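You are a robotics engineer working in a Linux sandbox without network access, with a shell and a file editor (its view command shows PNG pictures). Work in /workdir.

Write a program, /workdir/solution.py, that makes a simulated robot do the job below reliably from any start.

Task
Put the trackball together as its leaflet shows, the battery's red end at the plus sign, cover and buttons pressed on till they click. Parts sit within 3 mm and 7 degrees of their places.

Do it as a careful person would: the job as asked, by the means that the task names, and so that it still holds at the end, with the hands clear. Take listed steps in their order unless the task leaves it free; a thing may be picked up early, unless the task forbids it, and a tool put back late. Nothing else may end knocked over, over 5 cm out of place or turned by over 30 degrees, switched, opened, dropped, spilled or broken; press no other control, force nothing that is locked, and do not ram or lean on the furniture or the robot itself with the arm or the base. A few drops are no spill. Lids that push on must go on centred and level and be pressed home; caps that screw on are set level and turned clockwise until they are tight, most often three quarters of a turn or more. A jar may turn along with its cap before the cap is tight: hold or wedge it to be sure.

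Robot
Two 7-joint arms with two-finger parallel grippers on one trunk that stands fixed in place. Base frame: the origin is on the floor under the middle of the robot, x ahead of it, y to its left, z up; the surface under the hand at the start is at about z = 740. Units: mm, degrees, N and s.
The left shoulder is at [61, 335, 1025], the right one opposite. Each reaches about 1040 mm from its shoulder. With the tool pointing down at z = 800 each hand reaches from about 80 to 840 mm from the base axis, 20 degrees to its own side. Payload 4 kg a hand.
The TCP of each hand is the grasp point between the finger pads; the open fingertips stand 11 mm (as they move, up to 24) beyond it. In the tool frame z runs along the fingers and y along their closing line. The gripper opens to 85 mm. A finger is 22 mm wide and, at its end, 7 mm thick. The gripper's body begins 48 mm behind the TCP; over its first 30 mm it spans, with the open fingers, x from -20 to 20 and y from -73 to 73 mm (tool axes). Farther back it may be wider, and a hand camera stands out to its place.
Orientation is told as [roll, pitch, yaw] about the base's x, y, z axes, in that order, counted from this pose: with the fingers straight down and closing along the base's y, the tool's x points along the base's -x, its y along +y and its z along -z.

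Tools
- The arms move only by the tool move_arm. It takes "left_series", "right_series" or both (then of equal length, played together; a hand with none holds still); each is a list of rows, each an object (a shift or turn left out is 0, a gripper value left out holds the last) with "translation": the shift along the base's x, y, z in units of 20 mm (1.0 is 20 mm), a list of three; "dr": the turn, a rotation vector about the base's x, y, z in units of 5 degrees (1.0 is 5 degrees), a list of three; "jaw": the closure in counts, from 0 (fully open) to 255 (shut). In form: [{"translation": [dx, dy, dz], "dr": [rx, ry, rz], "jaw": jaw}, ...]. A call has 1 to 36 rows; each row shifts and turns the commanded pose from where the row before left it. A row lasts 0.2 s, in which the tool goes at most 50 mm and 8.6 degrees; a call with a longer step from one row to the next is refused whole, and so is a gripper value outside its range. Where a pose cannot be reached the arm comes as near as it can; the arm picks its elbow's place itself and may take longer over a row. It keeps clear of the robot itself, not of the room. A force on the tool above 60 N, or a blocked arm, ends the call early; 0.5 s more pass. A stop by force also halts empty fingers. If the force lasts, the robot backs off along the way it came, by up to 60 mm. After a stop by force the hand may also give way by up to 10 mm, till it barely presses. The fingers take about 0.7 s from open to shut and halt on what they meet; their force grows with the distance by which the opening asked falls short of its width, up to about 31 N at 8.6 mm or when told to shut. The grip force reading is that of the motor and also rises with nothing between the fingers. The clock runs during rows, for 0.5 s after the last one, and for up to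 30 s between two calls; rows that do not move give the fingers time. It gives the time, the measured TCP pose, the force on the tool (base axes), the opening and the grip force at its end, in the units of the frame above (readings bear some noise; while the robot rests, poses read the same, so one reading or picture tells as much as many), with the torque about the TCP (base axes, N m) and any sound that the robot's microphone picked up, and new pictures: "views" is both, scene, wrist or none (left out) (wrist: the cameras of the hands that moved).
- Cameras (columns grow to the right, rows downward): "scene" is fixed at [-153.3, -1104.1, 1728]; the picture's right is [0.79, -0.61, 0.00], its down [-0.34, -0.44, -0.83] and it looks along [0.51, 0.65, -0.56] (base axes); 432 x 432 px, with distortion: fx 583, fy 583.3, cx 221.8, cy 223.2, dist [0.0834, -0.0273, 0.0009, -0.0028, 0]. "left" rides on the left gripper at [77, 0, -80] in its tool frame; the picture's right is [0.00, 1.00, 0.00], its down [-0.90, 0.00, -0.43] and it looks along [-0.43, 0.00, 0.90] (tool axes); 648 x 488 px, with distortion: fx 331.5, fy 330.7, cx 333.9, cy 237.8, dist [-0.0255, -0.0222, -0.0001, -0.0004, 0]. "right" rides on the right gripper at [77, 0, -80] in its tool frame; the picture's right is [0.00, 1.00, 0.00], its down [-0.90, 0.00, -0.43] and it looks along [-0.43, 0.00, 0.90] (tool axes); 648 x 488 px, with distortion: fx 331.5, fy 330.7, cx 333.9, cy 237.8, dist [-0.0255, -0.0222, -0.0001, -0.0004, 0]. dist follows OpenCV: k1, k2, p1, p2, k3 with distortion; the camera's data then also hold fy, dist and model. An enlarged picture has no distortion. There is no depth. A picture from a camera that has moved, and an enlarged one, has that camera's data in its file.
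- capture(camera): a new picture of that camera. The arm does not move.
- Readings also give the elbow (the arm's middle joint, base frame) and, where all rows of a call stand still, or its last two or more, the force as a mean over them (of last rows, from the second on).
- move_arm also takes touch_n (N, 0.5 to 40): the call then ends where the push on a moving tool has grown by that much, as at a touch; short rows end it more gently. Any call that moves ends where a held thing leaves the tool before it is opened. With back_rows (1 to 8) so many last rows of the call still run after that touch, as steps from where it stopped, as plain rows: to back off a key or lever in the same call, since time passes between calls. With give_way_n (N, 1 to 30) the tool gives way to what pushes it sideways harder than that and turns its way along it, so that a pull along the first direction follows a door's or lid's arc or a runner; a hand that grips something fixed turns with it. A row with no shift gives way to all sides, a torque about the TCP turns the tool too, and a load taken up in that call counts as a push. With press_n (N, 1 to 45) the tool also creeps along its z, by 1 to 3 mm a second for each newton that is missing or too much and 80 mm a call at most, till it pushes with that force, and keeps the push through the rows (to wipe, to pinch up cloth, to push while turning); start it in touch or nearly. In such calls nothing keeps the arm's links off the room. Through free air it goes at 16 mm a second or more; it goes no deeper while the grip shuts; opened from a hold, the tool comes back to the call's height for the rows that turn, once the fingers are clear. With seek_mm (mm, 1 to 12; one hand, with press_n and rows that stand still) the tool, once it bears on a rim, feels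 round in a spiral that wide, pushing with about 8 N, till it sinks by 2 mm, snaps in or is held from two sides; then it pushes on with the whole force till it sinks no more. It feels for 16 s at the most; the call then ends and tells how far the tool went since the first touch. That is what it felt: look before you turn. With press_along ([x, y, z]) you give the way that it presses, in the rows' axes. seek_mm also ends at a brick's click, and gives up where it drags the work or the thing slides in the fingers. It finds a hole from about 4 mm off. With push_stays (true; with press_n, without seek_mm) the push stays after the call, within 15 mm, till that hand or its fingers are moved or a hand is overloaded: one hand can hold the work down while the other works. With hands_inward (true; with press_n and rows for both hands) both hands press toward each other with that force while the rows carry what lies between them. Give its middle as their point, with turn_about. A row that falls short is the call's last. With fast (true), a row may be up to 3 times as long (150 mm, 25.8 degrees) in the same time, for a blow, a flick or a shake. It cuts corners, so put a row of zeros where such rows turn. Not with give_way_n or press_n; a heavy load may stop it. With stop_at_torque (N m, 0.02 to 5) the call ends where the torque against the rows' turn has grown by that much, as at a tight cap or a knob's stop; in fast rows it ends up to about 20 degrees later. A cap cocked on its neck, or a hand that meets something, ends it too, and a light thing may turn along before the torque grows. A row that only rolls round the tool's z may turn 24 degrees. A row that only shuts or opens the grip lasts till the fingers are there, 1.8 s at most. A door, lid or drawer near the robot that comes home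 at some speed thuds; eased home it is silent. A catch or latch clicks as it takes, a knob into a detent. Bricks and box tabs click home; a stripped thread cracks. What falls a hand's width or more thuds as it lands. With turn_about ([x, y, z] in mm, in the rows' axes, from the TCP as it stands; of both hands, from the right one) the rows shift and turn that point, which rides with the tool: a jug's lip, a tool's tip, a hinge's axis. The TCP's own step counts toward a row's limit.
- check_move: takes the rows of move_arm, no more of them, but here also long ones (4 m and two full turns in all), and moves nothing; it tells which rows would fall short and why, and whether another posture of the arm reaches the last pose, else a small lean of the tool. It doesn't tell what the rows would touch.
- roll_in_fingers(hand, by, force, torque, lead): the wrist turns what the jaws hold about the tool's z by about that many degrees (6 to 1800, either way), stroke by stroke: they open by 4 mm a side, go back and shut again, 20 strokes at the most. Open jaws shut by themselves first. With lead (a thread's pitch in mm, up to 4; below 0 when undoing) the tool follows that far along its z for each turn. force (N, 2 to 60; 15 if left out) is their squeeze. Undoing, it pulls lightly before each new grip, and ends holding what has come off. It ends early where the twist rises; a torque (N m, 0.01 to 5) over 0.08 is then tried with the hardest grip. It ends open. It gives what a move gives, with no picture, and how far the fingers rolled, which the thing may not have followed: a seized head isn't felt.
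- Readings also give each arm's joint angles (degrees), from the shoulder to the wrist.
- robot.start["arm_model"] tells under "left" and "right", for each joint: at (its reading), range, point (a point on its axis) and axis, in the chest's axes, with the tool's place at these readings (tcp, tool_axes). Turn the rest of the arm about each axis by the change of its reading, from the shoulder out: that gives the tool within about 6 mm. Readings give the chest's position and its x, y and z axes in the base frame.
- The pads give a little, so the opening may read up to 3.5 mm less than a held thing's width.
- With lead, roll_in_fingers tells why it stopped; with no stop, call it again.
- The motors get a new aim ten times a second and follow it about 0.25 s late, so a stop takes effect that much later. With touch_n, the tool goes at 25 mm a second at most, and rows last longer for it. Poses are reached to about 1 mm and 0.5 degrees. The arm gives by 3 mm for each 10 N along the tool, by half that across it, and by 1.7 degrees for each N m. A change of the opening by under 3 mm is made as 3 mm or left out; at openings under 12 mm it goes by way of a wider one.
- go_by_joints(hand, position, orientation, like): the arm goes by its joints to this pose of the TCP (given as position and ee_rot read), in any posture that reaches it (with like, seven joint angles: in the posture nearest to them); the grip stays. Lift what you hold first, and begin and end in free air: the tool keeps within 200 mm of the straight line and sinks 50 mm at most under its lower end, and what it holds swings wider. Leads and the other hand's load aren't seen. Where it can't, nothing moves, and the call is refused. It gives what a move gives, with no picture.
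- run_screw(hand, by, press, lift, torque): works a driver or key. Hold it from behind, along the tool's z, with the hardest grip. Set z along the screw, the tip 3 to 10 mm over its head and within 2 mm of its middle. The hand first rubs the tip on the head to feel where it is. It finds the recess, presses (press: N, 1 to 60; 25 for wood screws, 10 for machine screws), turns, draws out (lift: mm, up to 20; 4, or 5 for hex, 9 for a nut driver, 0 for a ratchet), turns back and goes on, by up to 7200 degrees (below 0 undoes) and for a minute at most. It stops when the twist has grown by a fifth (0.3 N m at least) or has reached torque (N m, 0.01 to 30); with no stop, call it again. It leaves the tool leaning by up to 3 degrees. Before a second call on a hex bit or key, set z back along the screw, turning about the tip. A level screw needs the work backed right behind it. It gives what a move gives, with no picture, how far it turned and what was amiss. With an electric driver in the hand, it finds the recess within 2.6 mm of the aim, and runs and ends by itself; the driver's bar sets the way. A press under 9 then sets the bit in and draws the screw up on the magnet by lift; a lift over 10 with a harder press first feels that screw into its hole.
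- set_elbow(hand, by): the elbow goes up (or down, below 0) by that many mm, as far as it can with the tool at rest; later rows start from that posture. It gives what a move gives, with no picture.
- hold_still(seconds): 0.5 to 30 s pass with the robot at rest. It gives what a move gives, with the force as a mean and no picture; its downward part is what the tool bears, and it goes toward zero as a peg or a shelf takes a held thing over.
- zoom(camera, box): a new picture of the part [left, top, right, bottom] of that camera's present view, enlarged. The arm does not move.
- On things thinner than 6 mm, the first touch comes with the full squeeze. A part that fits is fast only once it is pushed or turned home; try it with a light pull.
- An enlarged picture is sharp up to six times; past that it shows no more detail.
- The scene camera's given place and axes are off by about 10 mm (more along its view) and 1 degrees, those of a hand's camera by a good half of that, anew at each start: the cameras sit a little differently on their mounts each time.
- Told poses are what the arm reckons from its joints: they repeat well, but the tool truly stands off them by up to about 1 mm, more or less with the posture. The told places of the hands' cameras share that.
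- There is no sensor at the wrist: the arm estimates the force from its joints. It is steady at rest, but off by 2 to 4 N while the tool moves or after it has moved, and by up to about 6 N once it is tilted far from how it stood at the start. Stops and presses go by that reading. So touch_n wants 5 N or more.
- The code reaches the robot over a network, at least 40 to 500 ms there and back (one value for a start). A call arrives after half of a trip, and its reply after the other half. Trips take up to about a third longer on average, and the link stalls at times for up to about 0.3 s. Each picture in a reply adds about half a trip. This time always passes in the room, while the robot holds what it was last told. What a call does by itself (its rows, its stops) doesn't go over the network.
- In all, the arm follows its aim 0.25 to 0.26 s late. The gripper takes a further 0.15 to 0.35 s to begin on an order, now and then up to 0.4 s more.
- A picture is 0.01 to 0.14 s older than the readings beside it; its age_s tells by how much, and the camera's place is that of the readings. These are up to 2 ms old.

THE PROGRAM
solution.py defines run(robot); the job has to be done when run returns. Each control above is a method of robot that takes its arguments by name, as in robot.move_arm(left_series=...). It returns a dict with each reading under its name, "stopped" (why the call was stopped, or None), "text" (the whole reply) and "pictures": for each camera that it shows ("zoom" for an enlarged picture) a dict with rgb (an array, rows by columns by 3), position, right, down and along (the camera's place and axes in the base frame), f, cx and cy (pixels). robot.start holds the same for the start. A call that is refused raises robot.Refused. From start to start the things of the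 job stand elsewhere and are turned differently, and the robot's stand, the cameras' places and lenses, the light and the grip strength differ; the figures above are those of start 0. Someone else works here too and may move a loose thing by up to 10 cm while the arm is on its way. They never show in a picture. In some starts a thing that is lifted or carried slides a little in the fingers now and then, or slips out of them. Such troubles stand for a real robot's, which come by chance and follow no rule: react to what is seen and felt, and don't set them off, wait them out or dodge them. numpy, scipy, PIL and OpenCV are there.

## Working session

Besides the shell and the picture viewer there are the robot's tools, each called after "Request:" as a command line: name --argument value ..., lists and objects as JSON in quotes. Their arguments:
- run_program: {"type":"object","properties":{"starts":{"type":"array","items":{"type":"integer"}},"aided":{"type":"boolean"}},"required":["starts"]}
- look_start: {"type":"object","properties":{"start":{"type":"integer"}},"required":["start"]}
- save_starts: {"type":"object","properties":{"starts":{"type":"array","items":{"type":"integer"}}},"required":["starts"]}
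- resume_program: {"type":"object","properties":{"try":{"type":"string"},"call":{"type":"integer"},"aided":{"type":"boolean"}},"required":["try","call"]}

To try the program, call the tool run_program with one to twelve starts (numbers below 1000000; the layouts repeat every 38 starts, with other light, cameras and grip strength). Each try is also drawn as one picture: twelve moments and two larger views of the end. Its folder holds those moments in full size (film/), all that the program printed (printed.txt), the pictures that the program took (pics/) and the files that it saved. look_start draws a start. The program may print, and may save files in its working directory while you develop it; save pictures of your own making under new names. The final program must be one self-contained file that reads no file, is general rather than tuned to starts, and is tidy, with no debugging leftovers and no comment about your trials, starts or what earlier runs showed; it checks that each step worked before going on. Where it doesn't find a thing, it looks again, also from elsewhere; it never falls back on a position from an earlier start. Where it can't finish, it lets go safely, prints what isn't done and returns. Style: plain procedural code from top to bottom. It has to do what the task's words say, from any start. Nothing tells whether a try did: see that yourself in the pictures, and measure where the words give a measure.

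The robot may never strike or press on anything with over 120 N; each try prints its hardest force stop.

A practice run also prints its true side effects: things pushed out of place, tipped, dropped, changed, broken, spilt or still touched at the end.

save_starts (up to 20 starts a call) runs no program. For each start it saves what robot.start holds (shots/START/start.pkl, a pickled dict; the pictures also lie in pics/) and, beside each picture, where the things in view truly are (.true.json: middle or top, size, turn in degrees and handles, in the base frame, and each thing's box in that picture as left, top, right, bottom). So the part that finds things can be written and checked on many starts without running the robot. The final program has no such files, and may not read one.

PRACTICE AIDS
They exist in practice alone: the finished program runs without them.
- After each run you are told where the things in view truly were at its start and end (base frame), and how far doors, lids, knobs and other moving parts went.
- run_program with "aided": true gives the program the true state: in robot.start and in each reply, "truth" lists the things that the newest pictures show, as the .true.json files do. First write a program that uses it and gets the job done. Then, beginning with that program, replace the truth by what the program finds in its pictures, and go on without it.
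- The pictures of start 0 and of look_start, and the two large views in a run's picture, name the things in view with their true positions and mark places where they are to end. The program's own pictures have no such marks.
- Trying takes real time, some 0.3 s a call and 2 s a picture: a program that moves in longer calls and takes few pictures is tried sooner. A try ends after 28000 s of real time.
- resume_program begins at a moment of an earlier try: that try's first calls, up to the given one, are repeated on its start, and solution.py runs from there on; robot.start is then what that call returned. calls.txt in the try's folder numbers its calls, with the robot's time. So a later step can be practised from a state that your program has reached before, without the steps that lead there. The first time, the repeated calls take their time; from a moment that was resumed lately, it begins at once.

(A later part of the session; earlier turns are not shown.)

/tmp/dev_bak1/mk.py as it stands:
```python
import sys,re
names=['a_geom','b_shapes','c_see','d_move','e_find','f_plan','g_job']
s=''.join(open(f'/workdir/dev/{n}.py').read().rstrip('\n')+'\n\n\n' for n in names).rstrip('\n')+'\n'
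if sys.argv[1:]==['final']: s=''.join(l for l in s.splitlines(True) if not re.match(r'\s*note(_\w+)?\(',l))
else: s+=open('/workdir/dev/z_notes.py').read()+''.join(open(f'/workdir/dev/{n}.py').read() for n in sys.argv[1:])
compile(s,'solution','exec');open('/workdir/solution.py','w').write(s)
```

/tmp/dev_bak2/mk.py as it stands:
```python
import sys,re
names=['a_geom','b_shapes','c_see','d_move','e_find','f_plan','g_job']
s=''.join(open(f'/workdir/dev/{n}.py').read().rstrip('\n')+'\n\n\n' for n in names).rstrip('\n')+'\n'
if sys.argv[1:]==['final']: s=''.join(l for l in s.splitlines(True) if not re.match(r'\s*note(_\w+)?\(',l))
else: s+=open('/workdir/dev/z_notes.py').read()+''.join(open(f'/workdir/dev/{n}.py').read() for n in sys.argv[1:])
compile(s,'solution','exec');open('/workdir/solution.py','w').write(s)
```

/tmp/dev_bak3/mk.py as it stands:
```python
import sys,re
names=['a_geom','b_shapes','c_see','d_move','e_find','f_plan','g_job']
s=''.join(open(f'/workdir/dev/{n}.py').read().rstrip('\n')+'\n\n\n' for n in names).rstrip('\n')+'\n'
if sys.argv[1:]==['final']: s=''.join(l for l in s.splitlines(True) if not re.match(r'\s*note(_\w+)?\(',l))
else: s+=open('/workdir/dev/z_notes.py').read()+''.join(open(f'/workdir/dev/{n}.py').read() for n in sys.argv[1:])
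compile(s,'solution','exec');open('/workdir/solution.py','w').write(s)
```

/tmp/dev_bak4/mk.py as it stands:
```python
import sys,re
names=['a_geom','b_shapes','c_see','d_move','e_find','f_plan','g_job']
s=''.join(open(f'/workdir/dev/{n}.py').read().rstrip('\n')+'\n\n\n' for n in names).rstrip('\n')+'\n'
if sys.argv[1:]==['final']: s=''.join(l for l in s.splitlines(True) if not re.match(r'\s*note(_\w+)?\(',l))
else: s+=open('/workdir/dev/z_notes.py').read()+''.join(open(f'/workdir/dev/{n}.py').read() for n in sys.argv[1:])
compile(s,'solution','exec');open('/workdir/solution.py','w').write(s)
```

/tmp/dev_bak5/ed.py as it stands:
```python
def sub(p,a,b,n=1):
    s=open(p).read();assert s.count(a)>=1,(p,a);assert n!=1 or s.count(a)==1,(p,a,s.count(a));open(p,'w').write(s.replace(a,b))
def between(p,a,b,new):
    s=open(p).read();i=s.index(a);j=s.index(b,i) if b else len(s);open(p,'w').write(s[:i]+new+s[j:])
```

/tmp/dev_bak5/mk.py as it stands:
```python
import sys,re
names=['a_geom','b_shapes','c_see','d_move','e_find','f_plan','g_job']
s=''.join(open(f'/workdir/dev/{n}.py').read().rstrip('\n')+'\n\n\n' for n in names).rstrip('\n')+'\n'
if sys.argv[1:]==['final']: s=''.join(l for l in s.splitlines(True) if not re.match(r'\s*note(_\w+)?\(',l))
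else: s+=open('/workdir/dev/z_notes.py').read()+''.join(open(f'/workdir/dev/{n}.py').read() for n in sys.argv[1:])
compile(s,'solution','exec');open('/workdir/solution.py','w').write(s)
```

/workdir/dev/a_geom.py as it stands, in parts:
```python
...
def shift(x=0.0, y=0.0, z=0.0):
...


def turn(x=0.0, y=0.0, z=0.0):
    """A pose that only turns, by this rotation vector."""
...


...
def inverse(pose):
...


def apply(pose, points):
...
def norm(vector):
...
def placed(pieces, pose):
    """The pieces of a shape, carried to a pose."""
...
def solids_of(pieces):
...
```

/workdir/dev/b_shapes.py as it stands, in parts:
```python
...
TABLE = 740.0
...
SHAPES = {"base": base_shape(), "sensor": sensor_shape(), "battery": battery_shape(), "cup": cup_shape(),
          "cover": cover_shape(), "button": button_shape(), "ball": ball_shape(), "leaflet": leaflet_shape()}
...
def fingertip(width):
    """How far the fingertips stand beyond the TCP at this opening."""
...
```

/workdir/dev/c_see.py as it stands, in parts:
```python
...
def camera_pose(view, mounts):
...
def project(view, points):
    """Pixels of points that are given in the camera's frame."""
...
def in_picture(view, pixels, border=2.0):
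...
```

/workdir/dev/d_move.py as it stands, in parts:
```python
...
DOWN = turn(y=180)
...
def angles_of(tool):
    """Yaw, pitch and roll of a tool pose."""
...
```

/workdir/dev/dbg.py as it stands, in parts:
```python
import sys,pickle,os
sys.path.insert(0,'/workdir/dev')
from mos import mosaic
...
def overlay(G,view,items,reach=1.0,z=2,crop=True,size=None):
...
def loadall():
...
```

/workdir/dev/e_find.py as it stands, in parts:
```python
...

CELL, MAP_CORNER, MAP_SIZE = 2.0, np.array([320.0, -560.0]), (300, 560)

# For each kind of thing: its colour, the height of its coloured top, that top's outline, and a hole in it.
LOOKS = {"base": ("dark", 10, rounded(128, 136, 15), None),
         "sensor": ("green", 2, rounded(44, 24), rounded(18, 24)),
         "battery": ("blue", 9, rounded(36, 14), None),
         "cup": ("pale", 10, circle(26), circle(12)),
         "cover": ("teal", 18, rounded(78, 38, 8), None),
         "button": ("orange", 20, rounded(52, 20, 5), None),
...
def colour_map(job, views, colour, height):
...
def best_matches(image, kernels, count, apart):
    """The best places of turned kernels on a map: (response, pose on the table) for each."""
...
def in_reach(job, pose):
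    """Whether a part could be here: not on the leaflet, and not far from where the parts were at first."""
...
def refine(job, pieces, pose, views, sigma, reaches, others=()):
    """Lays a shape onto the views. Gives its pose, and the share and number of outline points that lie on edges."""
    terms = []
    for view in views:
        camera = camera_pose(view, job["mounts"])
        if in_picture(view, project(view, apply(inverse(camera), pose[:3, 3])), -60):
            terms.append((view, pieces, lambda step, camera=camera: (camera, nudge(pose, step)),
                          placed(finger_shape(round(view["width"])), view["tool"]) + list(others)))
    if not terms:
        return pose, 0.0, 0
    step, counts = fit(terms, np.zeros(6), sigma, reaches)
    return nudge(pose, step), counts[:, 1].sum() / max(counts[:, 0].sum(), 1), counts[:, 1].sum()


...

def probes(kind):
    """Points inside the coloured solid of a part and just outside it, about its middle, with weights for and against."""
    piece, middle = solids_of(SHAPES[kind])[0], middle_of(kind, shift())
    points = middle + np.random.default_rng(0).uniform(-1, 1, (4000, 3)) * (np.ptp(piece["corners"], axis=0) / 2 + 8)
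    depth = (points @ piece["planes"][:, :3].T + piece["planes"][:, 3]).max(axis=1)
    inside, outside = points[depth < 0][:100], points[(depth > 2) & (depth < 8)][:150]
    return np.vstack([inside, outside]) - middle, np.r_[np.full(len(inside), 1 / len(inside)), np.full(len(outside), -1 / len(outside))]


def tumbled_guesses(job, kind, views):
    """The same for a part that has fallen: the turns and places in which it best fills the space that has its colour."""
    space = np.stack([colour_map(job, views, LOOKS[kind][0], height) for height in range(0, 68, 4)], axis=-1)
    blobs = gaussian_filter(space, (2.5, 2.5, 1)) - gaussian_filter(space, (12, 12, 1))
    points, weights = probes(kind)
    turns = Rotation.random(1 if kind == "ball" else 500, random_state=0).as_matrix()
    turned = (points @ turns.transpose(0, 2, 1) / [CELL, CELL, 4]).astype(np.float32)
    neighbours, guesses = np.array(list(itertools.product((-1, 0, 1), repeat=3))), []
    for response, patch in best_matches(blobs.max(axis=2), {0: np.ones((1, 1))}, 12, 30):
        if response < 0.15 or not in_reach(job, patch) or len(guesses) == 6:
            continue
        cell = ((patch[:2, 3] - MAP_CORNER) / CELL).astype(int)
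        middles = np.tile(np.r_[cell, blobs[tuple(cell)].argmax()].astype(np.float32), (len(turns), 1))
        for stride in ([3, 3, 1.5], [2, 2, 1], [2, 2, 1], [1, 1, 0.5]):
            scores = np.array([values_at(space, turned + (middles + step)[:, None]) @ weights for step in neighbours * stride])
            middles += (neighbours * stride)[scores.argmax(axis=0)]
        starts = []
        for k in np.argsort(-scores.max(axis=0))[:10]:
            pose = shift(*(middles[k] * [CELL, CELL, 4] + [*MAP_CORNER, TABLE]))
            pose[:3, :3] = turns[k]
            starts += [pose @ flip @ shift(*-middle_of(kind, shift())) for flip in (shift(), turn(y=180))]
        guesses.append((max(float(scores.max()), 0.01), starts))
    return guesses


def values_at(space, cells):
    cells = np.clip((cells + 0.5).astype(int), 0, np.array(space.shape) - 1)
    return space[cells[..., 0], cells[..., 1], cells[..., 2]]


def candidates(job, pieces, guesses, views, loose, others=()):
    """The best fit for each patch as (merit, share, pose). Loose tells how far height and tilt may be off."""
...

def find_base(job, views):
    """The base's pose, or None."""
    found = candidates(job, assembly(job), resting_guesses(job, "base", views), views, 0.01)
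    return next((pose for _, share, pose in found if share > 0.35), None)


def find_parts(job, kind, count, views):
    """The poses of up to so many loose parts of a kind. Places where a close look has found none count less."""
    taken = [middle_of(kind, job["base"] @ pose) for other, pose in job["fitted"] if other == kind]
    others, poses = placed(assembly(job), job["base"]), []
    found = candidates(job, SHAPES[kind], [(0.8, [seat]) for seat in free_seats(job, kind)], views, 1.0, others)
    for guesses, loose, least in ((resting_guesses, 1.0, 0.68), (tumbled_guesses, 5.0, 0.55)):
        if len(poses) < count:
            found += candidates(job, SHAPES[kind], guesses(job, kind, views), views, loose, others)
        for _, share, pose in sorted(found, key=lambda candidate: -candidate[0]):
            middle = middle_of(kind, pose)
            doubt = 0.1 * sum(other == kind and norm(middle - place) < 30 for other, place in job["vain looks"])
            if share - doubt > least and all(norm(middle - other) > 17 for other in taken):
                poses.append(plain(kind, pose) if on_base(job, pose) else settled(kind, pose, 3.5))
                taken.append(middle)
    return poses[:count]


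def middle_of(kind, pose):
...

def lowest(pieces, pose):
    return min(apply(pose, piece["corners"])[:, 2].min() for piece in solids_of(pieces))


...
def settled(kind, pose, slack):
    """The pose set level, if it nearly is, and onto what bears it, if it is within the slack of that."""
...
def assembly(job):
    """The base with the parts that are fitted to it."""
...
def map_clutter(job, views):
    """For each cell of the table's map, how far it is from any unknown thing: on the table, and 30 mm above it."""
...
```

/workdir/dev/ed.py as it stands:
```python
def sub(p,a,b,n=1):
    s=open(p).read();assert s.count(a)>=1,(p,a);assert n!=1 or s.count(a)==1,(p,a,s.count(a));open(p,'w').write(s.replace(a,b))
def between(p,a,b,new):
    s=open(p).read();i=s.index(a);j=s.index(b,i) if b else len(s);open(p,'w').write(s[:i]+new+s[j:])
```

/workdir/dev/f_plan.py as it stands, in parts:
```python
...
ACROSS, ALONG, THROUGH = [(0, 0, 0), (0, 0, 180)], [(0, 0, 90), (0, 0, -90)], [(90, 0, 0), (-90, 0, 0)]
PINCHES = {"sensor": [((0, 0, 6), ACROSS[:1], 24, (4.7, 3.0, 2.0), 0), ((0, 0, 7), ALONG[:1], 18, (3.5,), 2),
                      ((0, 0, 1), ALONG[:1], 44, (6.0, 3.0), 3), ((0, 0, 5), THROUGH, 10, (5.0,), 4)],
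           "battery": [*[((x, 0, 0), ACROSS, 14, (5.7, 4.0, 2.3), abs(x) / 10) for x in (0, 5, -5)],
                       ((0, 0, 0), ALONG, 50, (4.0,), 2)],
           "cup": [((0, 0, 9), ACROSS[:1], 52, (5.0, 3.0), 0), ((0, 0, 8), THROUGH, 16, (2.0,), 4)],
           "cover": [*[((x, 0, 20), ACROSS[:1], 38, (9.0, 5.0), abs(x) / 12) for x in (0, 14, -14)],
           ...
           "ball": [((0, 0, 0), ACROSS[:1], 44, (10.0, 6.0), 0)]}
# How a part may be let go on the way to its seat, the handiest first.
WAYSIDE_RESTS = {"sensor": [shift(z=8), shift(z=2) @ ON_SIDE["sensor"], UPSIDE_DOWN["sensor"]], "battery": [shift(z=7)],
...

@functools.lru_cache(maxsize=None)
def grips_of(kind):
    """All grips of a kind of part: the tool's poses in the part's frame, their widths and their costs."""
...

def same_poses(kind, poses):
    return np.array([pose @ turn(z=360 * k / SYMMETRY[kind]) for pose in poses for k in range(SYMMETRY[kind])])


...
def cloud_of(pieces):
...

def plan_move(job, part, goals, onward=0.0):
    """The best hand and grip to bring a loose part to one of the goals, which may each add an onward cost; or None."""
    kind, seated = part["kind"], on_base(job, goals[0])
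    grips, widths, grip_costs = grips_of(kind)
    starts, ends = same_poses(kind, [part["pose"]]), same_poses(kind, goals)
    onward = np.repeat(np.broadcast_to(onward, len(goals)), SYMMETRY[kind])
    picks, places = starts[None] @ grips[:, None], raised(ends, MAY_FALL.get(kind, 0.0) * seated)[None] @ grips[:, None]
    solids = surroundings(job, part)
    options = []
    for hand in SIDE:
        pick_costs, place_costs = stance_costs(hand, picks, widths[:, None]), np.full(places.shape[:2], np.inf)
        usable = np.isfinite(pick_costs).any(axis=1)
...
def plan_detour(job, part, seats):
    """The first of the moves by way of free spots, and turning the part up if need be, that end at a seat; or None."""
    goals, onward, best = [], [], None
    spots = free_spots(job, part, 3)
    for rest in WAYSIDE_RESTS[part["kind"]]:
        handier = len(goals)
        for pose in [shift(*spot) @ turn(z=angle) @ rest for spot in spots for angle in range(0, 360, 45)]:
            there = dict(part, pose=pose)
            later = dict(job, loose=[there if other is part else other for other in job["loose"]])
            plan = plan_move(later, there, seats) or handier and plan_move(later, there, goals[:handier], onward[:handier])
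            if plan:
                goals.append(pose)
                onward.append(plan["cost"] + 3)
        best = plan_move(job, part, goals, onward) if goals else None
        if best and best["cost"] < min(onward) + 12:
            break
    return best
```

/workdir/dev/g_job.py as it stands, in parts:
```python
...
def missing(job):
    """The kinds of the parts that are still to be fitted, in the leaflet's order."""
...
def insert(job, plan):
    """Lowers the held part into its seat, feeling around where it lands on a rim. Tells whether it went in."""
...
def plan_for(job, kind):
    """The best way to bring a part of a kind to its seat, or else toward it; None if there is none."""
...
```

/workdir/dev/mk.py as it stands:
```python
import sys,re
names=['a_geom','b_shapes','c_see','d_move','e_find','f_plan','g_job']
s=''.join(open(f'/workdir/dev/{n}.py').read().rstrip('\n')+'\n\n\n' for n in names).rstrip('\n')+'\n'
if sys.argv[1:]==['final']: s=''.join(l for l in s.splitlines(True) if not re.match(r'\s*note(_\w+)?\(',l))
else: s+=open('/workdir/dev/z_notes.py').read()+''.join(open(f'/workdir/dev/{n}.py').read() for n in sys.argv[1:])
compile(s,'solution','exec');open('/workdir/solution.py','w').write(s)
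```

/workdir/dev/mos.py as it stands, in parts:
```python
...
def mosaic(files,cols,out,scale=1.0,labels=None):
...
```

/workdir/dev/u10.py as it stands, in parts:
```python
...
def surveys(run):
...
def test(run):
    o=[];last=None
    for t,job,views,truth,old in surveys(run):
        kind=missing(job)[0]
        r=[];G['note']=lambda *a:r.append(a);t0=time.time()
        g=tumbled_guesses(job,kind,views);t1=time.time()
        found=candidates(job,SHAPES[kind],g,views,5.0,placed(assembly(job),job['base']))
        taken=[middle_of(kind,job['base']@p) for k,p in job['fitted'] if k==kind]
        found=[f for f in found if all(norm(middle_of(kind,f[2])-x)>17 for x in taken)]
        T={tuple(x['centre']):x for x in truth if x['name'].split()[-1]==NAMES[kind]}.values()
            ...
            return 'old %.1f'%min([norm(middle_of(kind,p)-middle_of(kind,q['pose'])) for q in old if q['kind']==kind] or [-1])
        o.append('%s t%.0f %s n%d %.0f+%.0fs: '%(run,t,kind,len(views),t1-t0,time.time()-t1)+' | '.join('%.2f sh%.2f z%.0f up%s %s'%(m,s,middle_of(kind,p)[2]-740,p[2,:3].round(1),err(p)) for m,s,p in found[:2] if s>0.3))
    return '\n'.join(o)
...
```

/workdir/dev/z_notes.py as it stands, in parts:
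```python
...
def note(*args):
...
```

```bash
cd /workdir/dev && cat > /tmp/e1.py <<'EOF'
import sys;sys.path.insert(0,'/workdir/dev')
from ed import *
f='/workdir/dev/e_find.py'
between(f,"def probes(","def find_base(",'''def probes(kind):
    """Points in the coloured solid of a part and just outside it, about its middle, with weights for and against."""
    piece, middle, hole = solids_of(SHAPES[kind])[0], middle_of(kind, shift()), LOOKS[kind][3]
    points = middle + np.random.default_rng(0).uniform(-1, 1, (6000, 3)) * (np.ptp(piece["corners"], axis=0) / 2 + 8)
    depth = (points @ piece["planes"][:, :3].T + piece["planes"][:, 3]).max(axis=1)
    if hole is not None:
        depth[np.all(abs(points[:, :2]) < hole.max(axis=0), axis=1) & (depth < 0)] = 1
    inside, outside = points[depth < 0][:80], points[(depth > 2) & (depth < 8)][:120]
    return np.vstack([inside, outside]) - middle, np.r_[np.ones(len(inside)) / len(inside), -np.ones(len(outside)) / len(outside)]


def best_fillings(kind, space, cell):
    """How well a part can fill the coloured space around one of its cells, and the poses in which it does so best."""
    points, weights = probes(kind)
    turns = Rotation.random(1 if kind == "ball" else 400, random_state=0).as_matrix()
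    turned, middles = points @ turns.transpose(0, 2, 1) / VOXEL, np.tile(np.array(cell, float), (len(turns), 1))
    for stride in (6, 4, 2):
        steps = np.array(list(itertools.product((-stride, 0, stride), repeat=3))) / VOXEL
        cells = [np.moveaxis(turned + (middles + step + 0.5)[:, None], 2, 0).astype(int) for step in steps]
        scores = np.array([space.take(np.ravel_multi_index(index, space.shape, mode="clip")) @ weights for index in cells])
        middles += steps[scores.argmax(axis=0)]
    poses = []
    for k in np.argsort(-scores.max(axis=0))[:10]:
        pose = shift(*(middles[k] * VOXEL + [*MAP_CORNER, TABLE]))
        pose[:3, :3] = turns[k]
        poses.append(pose @ shift(*-middle_of(kind, shift())))
    return max(float(scores.max()), 0.01), poses


def tumbled_guesses(job, kind, views):
    """The same for a part that has fallen, and may lie at any angle, also on other things."""
    space = np.stack([colour_map(job, views, LOOKS[kind][0], height) for height in np.arange(16) * VOXEL[2]], axis=-1)
    blobs = gaussian_filter(space, 5 / VOXEL) - gaussian_filter(space, [28, 28, 5] / VOXEL)
    cells = [((patch[:2, 3] - MAP_CORNER) / CELL).astype(int) for response, patch in best_matches(blobs.max(axis=2), {0: np.ones((1, 1))}, 30, 30)
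             if response > 0.12 and in_reach(job, patch)]
    guesses = [best_fillings(kind, space, [*cell, blobs[tuple(cell)].argmax()]) for cell in cells[:12]]
    return sorted(guesses, key=lambda guess: -guess[0])[:5]


def candidates(job, pieces, guesses, views, loose, others=(), flips=()):
    """The best fit for each patch as (merit, share, pose). Loose tells how far height and tilt may be off."""
    def best_of(starts):
        rough = [refine(job, pieces, start, views, [6, 6, loose, 2 * loose, 2 * loose, 8], [8, 5], others)[0] for start in starts]
        fits = [refine(job, pieces, pose, views, [3, 3, 3 * loose, 6 * loose, 6 * loose, 5], [3, 2, 1.5, 1.5], others) for pose in rough]
        return max(fits, key=lambda result: result[1] * min(result[2], 40))

    found = []
    for response, starts in guesses:
        pose, share, count = best_of(starts)
        if flips:
            pose, share, count = best_of([pose] + [pose @ flip for flip in flips])
        note("  candidate", pose[:3, 3], pose[2, :3], share, count, response) if share > 0.4 else None
        if count >= 20:
            found.append((share * math.sqrt(response), share, pose))
    return sorted(found, key=lambda candidate: -candidate[0])


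''')
sub(f,'''CELL, MAP_CORNER, MAP_SIZE = 2.0, np.array([320.0, -560.0]), (300, 560)
''','''CELL, MAP_CORNER, MAP_SIZE = 2.0, np.array([320.0, -560.0]), (300, 560)
VOXEL = np.array([CELL, CELL, 4.0])
''')
sub(f,'''    for guesses, loose, least in ((resting_guesses, 1.0, 0.68), (tumbled_guesses, 5.0, 0.55)):
        if len(poses) < count:
            found += candidates(job, SHAPES[kind], guesses(job, kind, views), views, loose, others)
''','''    for guesses, loose, flips, least in ((resting_guesses, 1.0, [], 0.68), (tumbled_guesses, 5.0, flips_of(kind), 0.55)):
        if len(poses) < count:
            found += candidates(job, SHAPES[kind], guesses(job, kind, views), views, loose, others, flips)
''')
sub(f,'''def lowest(''','''def flips_of(kind):
    """The turns about a part's middle after which its outline is much the same."""
    middle = middle_of(kind, shift())
    return [shift(*middle) @ flip @ shift(*-middle) for flip in (turn(y=180), turn(x=90), turn(x=-90), turn(x=30), turn(x=-30))]


def lowest(''')
sub(f,'''    for view in views:
        camera = camera_pose(view, job["mounts"])
        if in_picture(view, project(view, apply(inverse(camera), pose[:3, 3])), -60):
''','''    for view in sorted(views, key=lambda view: norm(view["tool"][:3, 3] - pose[:3, 3])):
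        camera = camera_pose(view, job["mounts"])
        if len(terms) < 7 and in_picture(view, project(view, apply(inverse(camera), pose[:3, 3])), -60):
''')
sub('/workdir/dev/u10.py',"placed(assembly(job),job['base']))","placed(assembly(job),job['base']),flips_of(kind))")
sub('/workdir/dev/u10.py',"""        kind=missing(job)[0]
""","""        kind=missing(job)[0]
        if len(views)>12 and kind==last: continue
        last=kind
""")
sub('/workdir/dev/u10.py',"for m,s,p in found[:2] if s>0.3","for m,s,p in found[:1]+[f for f in found if norm(middle_of(kind,f[2])-middle_of(kind,found[0][2]))>17][:1] if s>0.3")
EOF
python3 /tmp/e1.py; time timeout 550 python3 u10.py 035_start186 035_start180 024_start1 024_start19 024_start7 024_start9 | cut -c5-170
```

```text
start186 t316 button n9 4+7s: 0.66 sh0.87 z26 up[-1.  0. -0.] old -1.0
start180 t167 cup n6 3+5s: 0.43 sh0.71 z11 up[-0.  0.  1.] old 0.2 | 0.25 sh0.45 z26 up[-0.9 -0.1  0.4] old 260.1
start180 t369 button n9 3+11s: 0.70 sh0.93 z44 up[0.4 0.9 0.1] old 0.2 | 0.35 sh0.42 z76 up[-1.  -0.   0.1] old 369.0
start1 t140 sensor n9 3+9s: 0.60 sh0.84 z7 up[-0.2  0.2  1. ] e0.7 tilt 16/18 | 0.41 sh0.61 z12 up[-0.   1.  -0.1] e365.0 tilt 16/96
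start1 t260 battery n9 3+4s: 0.70 sh0.87 z11 up[-0.1  0.   1. ] e1.6 tilt 124/8
start1 t369 cup n9 4+8s: 0.58 sh0.88 z28 up[-0.3 -0.1  1. ] e1.4 tilt 15/15 | 0.34 sh0.51 z64 up[ 0.   0.9 -0.3] e372.3 tilt 15/109
start1 t483 cover n9 4+10s: 0.61 sh0.97 z27 up[-0.  -0.4  0.9] e1.2 tilt 22/22 | 0.28 sh0.47 z55 up[-0.9  0.1 -0.4] e248.8 tilt 22/114
start1 t642 button n9 4+11s: 0.67 sh0.92 z23 up[-0. -0.  1.] e0.5 tilt 0/1 | 0.63 sh0.87 z9 up[ 0.  -0.3 -1. ] e0.4 tilt 162/163
start1 t768 button n9 4+10s: 0.69 sh0.86 z10 up[ 0. -1.  0.] e0.8 tilt 90/90
start1 t935 ball n9 3+4s: 0.33 sh0.47 z33 up[ 0.1  1.  -0.2] e1332.4 tilt 29/101
start19 t114 sensor n9 4+9s: 0.62 sh0.81 z19 up[ 0.1  0.4 -0.9] e8.5 tilt 24/156 | 0.49 sh0.68 z13 up[ 0.   1.  -0.1] e350.7 tilt 24/95
start19 t259 battery n9 3+4s: 0.69 sh0.87 z6 up[ 0.  -0.9 -0.5] e1.4 tilt 37/1
start19 t344 cup n9 4+6s: 0.43 sh0.63 z52 up[ 0.8 -0.5 -0.4] e381.3 tilt 0/117 | 0.28 sh0.41 z74 up[0.5 0.8 0.2] e330.0 tilt 0/77
start19 t445 cover n9 4+11s: 0.52 sh0.91 z28 up[0.1 1.  0.1] e1.7 tilt 84/85 | 0.33 sh0.56 z5 up[-1.  -0.1 -0. ] e27.5 tilt 84/92
start19 t668 button n9 4+9s: 0.73 sh0.92 z10 up[0. 1. 0.] e0.6 tilt 90/89 | 0.68 sh0.96 z22 up[0.  0.2 1. ] e1.9 tilt 0/11
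start19 t759 button n6 2+6s: 0.71 sh0.90 z10 up[-0.1 -1.   0. ] e0.5 tilt 90/89
start7 t120 sensor n9 4+9s: 0.72 sh0.96 z11 up[-0.1 -0.  -1. ] e1.0 tilt 174/173 | 0.39 sh0.56 z25 up[ 0.1  0.3 -1. ] e425.2 tilt 174/163
start9 t112 sensor n9 4+10s: 0.60 sh0.82 z1 up[-0. -0.  1.] e0.3 tilt 0/1 | 0.39 sh0.57 z9 up[ 0.  1. -0.] e437.8 tilt 0/92
start9 t233 battery n9 3+4s: 0.61 sh0.79 z7 up[-0.  -0.4 -0.9] e0.9 tilt 6/0 | 0.16 sh0.40 z30 up[-0.7  0.3  0.6] e18.9 tilt 6/48
start9 t325 cup n9 3+4s: 0.45 sh0.65 z11 up[ 0. -0.  1.] e1.0 tilt 0/1 | 0.25 sh0.46 z74 up[0.1 1.  0.3] e276.3 tilt 0/74
start9 t431 cover n9 4+11s: 0.59 sh0.95 z3 up[-0. -0. -1.] e1.1 tilt 180/179 | 0.41 sh0.69 z21 up[ 0.  -0.2  1. ] e1.0 tilt 180/12
start9 t642 cover n6 3+8s: 0.59 sh0.98 z2 up[ 0.  0. -1.] old 19.2 | 0.44 sh0.68 z61 up[-0.7  0.7 -0.3] old 252.6
start9 t915 cover n9 4+11s: 0.56 sh0.97 z17 up[-0.4 -0.  -0.9] e0.9 tilt 159/159 | 0.38 sh0.60 z64 up[-0.6 -0.6  0.5] e215.4 tilt 159/60
start9 t1030 cover n6 4+9s: 0.58 sh0.99 z2 up[ 0. -0. -1.] e1.1 tilt 180/178 | 0.56 sh0.88 z19 up[ 0. -0.  1.] e3.0 tilt 180/1
start9 t1228 cover n9 4+11s: 0.57 sh0.93 z9 up[-0.  -0.3 -1. ] e1.2 tilt 164/164 | 0.35 sh0.63 z-4 up[ 0.9  0.4 -0. ] e32.7 tilt 164/91
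real	3m13.890s
user	4m52.607s
sys	0m8.051s
```

```bash
cd /workdir/runs && for d in 02[1-35]* 03*; do awk -v d=$d '/PLAN/{k=$4} /pick at/{p=$1} /   grip|  closed/{c=$1} /left the too/{print d, k, "t",$1, "since grip", $1-c}' $d/notes.txt; done 2>/dev/null | awk '{printf "%s %s +%.0f; ", $1,$2,$7}'; cd /workdir/dev; cat > /tmp/t.py <<'EOF'
from u10 import *
t,job,views,truth,old=surveys('024_start19')[0]
p=[q for q in old if q['kind']=='sensor'][0]['pose'];others=placed(assembly(job),job['base'])
print()
for s in [p,p@flips_of('sensor')[0]]:
    r=candidates(job,SHAPES['sensor'],[(1,[s])],views,5.0,others);print(r[0][1],r[0][2][:3,2:].T)
    q=refine(job,SHAPES['sensor'],s,views,[3,3,3,5,5,3],[2,1.5,1.5],others);print(q[1:],q[0][:3,2:].T)
ims=[overlay(G,v,[(camera_pose(v,job['mounts']),SHAPES['sensor'],s,others)],1.5,4,size=300) for s in (p,r[0][2]) for v in views[:3]]
mosaic(ims,3,'/tmp/a.png',1.0,['']*6)
EOF
PYTHONPATH=. python3 /tmp/t.py
```

```text
021_start0 sensor +6; 021_start10 battery +2; 021_start5 sensor +5; 022_start10 sensor +4; 022_start22 battery +2; 031_start24 cup +2; 031_start24 cup +2; 032_start128 battery +10; 033_start159 cover +3; 034_start165 battery +3; 034_start165 button +2; 034_start174 sensor +6; 035_start178 battery +4; 035_start180 button +7; 035_start181 battery +5; 035_start186 button +4; Traceback (most recent call last):
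  File "/tmp/t.py", line 1, in <module>
    from u10 import *
  File "/workdir/dev/u10.py", line 2, in <module>
    from dbg import *
  File "/workdir/dev/dbg.py", line 3, in <module>
    from mos import mosaic
  File "/workdir/dev/mos.py", line 1, in <module>
    import sys,cv2,numpy as np
ModuleNotFoundError: No module named 'cv2'
```

View /tmp/a.png

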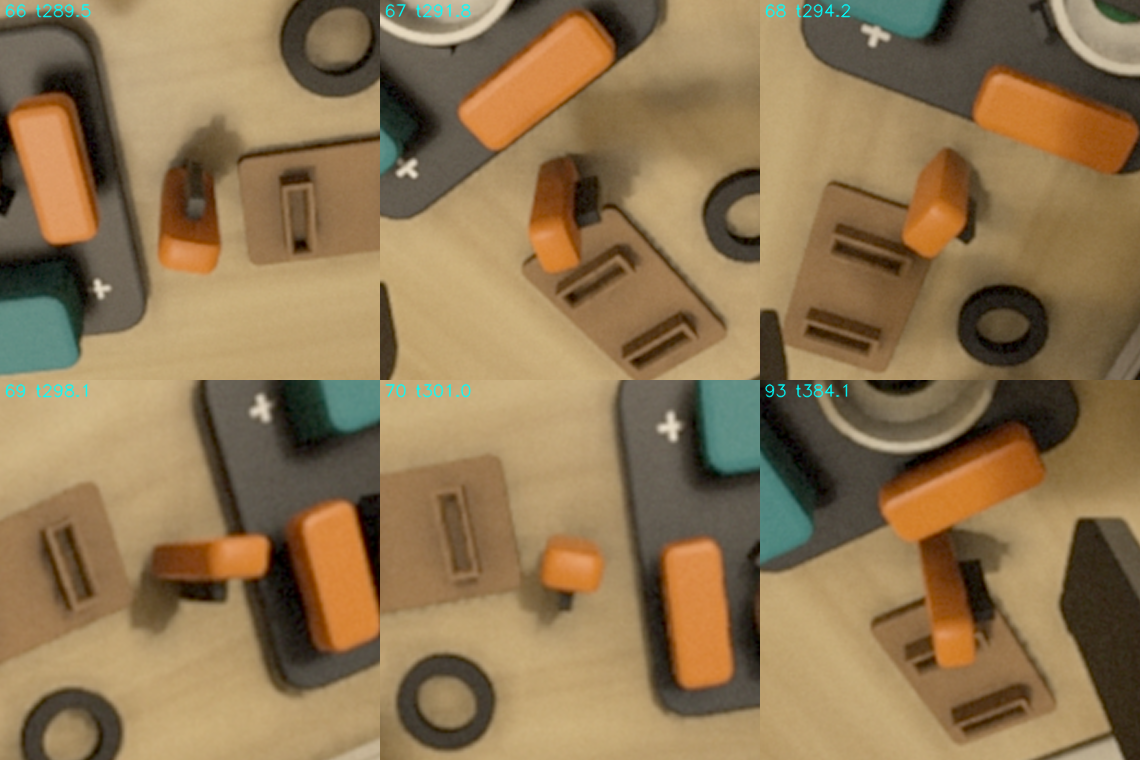

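```bash
cd /workdir/dev; cp /tmp/t.py tmp_t.py; python3 tmp_t.py
```

```text
0.7993235625704622 [[  0.4   -0.06   0.91]
 [581.38 -21.51 758.18]]
(np.float64(0.7984234234234234), np.int64(709)) [[  0.4   -0.06   0.91]
 [581.39 -21.51 758.18]]
0.8076152304609219 [[ -0.4    0.06  -0.92]
 [582.16 -21.63 760.18]]
(np.float64(0.808), np.int64(404)) [[ -0.4    0.06  -0.92]
 [582.16 -21.64 760.17]]
```

```bash
cd /workdir/dev && cat > /tmp/e1.py <<'EOF'
import sys;sys.path.insert(0,'/workdir/dev')
from ed import *
f='/workdir/dev/e_find.py'
sub(f,"key=lambda result: result[1] * min(result[2], 40))","key=lambda result: result[1] * min(result[2], 40) * result[2] ** 0.25)")
f='/workdir/dev/f_plan.py'
sub(f,'''# How a part may be let go on the way''','''# Boxes (height of the middle, size) by whose edges and corners a part can be drawn out of a tight place.
BOXES = {"sensor": [(5, (18, 24, 10)), (1, (44, 24, 2))], "battery": [(0, (50, 14, 14))], "cup": [(8, (52, 0, 16))],
         "cover": [(12, (73, 34, 24)), (20, (78, 38, 0))], "button": [(16, (52, 20, 12))], "ball": [(0, (44, 0, 0))]}
# How a part may be let go on the way''')
between(f,'''@functools.lru_cache(maxsize=None)
def grips_of''','''def same_poses''','''def edge_pinches(kind):
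    """Pinches near the edges and corners of a part."""
    pinches = []
    for (height, size), (axis, spins) in itertools.product(BOXES[kind], enumerate((ALONG, ACROSS, THROUGH))):
        insets = [(0, length / 2 - 5, 5 - length / 2) if length > 15 and k != axis else (0,) for k, length in enumerate(size)]
        pinches += [((x, y, z + height), spins, size[axis], (4.0, 1.9), 5 + norm([x, y, z]) / 10)
                    for x, y, z in itertools.product(*insets) if size[axis] > 6]
    return pinches


@functools.lru_cache(maxsize=None)
def grips_of(kind, by_edges):
    """All grips of a kind of part: the tool's poses in the part's frame, their widths and their costs."""
    leans, points, grips = [0, 5, 10, 15, 20, *range(27, 180, 7)], cloud_of(SHAPES[kind]), []
    pinches = [*itertools.product(PINCHES[kind], (0, 3, -3, 6, -6)), *itertools.product(edge_pinches(kind), [0] * by_edges)]
    for (point, spins, width, bites, cost), aside in pinches:
        for spin, lean, bite in itertools.product(spins, {*leans, *(-lean for lean in leans)}, bites):
            tips = shift(*point) @ turn(*spin) @ turn(y=lean) @ DOWN @ shift(aside, 0, bite)
            x, y, z = apply(inverse(tips), points).T
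            if not np.any((abs(x) < 12) & ((abs(y) > width / 2 + 1) & (z < 1) | (z < -50))):
                grips.append((tips @ shift(z=-fingertip(width)), width, cost + 2 * (bites[0] - bite) / bites[0] + (aside / 8) ** 2))
    return tuple(np.array(column) for column in zip(*grips))


''')
sub(f,"def plan_move(job, part, goals, onward=0.0):","def plan_move(job, part, goals, onward=0.0, by_edges=False):")
sub(f,"= grips_of(kind)","= grips_of(kind, by_edges)")
sub(f,"best = plan_move(job, part, goals, onward) if goals else None","best = plan_move(job, part, goals, onward, True) if goals else None")
EOF
python3 /tmp/e1.py
cat > u11.py <<'EOF'
# offline: survey + plan at the surveys after setbacks. usage: u11.py RUN:t ...
from u10 import *
def test(a):
    run,t=a.split(':');_,job,views,truth,old=min(surveys(run),key=lambda s:abs(s[0]-float(t)));G['note']=lambda *a:None
    t0=time.time()
    for kind in dict.fromkeys(missing(job)): job['loose']+=[{'kind':kind,'pose':p} for p in find_parts(job,kind,missing(job).count(kind),views)]
    job['room'],job['headroom']=map_clutter(job,views);kind=missing(job)[0];o='%s %s find %.0fs'%(a,kind,time.time()-t0)
    for _ in range(4):
        t0=time.time();b=plan_for(job,kind)
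        if not b: o+=' NONE %.0fs'%(time.time()-t0);break
        o+=' | up%s %s w%d at%s %s/%s c%.0f %.0fs'%(b['start'][2,:3].round(1),b['hand'][0],b['width'],apply(b['grip'],[0,0,fingertip(b['width'])]).round(),angles_of(b['start']@b['grip'])[1:].round(),angles_of(b['goal']@b['grip'])[1:].round(),b['cost'],time.time()-t0)
        if not b['detour']: break
        b['part']['pose']=settled(kind,b['goal'],5)
    return o
if __name__=='__main__':
    from multiprocessing import Pool
    with Pool(2) as p:
        for o in p.imap(test,sys.argv[1:]): print(o,flush=True)
EOF
python3 - <<'EOF'
from dbg import *
import time
G=loadall()
for k in G['PINCHES']:
    t=time.time();print(k,len(G['grips_of'](k,False)[0]),len(G['grips_of'](k,True)[0]),'%.1f'%(time.time()-t))
EOF
python3 u11.py 035_start180:369 035_start186:316 024_start19:114 024_start19:445 024_start7:120 024_start9:915 024_start1:642 024_start1:369
```

```text
sensor 1864 5686 0.4
battery 5300 6784 0.6
cup 1060 2312 0.2
cover 2541 6185 0.6
button 3710 5316 0.5
ball 530 742 0.1
035_start180:369 button find 18s | up[0.4 0.9 0.1] r w12 at[ 0.  3. 16.] [-21.  -8.]/[-0.  0.] c22 46s | up[0. 1. 0.] l w52 at[-0. -2. 11.] [-35.   0.]/[55.  0.] c12 0s
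035_start186:316 button find 13s | up[ 1. -0. -0.] r w20 at[ 8.  0. 17.] [-42.  -0.]/[48.  0.] c13 1s
024_start19:114 sensor find 8s | up[ 0.1 -0.4  0.9] r w18 at[-0. -6.  4.] [22. -8.]/[-0.  0.] c9 18s | up[0. 0. 1.] l w24 at[0. 0. 1.] [-0.  0.]/[-0.  0.] c1 1s
024_start19:445 cover find 5s | up[-0. -1.  0.] l w78 at[0. 1. 9.] [49.  0.]/[-41.  -0.] c16 14s | up[0. 0. 1.] l w38 at[ 0.  0. 11.] [-0.  0.]/[-0.  0.] c0 0s
024_start7:120 sensor find 21s | up[-0. -0. -1.] l w24 at[6. 0. 7.] [ 6. -0.]/[ 6. -0.] c37 14s | up[ 0.  0. -1.] r w44 at[-0. -4.  1.] [-41.   0.]/[49.  0.] c32 13s | up[0. 1. 0.] l w44 at[-0. -5.  5.] [-28.   0.]/[62. -0.] c19 13s | up[0. 0. 1.] r w24 at[0. 0. 1.] [-0.  0.]/[-0.  0.] c1 0s
024_start9:915 cover find 5s | up[ 0.3 -0.  -0.9] l w73 at[-0. -2.  9.] [-45. -29.]/[42.  0.] c26 5s | up[0. 1. 0.] l w78 at[-0. -7. 14.] [-42.   0.]/[48.  0.] c10 0s
024_start1:642 button find 3s | up[0. 0. 1.] r w20 at[ 0.  0. 15.] [-0.  0.]/[0. 0.] c5 3s
024_start1:369 cup find 18s | up[-0.2  0.1  1. ] l w52 at[0. 0. 4.] [8. 8.]/[-5. -0.] c0 0s
```

```bash
cd /workdir/dev && python3 mk.py x_drop && cat > rep2.py <<'EOF'
import sys,glob,re
# drop report: for each drop, where it landed and how many plans it took
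for d in sorted(glob.glob('/workdir/runs/%s*'%sys.argv[1]),key=lambda d:int(d.split('start')[1])):
    L=open(d+'/notes.txt').read().split('\n');o=[]
    for l in L:
        w=l.split()
        if 'DROPPED' in l: o.append('\n  %s %s'%(w[0],w[3]));first=True
        elif not o: continue
        elif 'TRUTH' in l:
            e=re.findall(r'ERR \[(.*?)\] tilt true (\d+) est ([0-9.]+)',l)
            o.append('<%s>'%','.join('e%.0f %s/%.0f'%(sum(float(x)**2 for x in a.split())**.5,b,float(c)) for a,b,c in e))
        elif 'PLAN' in l and o[-1]!='.': o.append('NOPLAN' if len(w)==4 else ('D' if w[-1]=='True' else 'P')+w[5]+'c%.0f'%float(w[-2]))
        elif 'pick at' in l: o.append('pick')
        elif 'left the too' in l: o.append('SLIP')
        elif 'snap' in l: o.append('snap')
        elif 'heard' in l: o.append(re.sub(r'.*heard','',l)[:8])
    print(d.split('/')[-1],open(d+'/printed.txt').read().strip().split('\n')[-1],L[-2].split()[0],' '.join(o))
EOF
```

```text
(no output)
```

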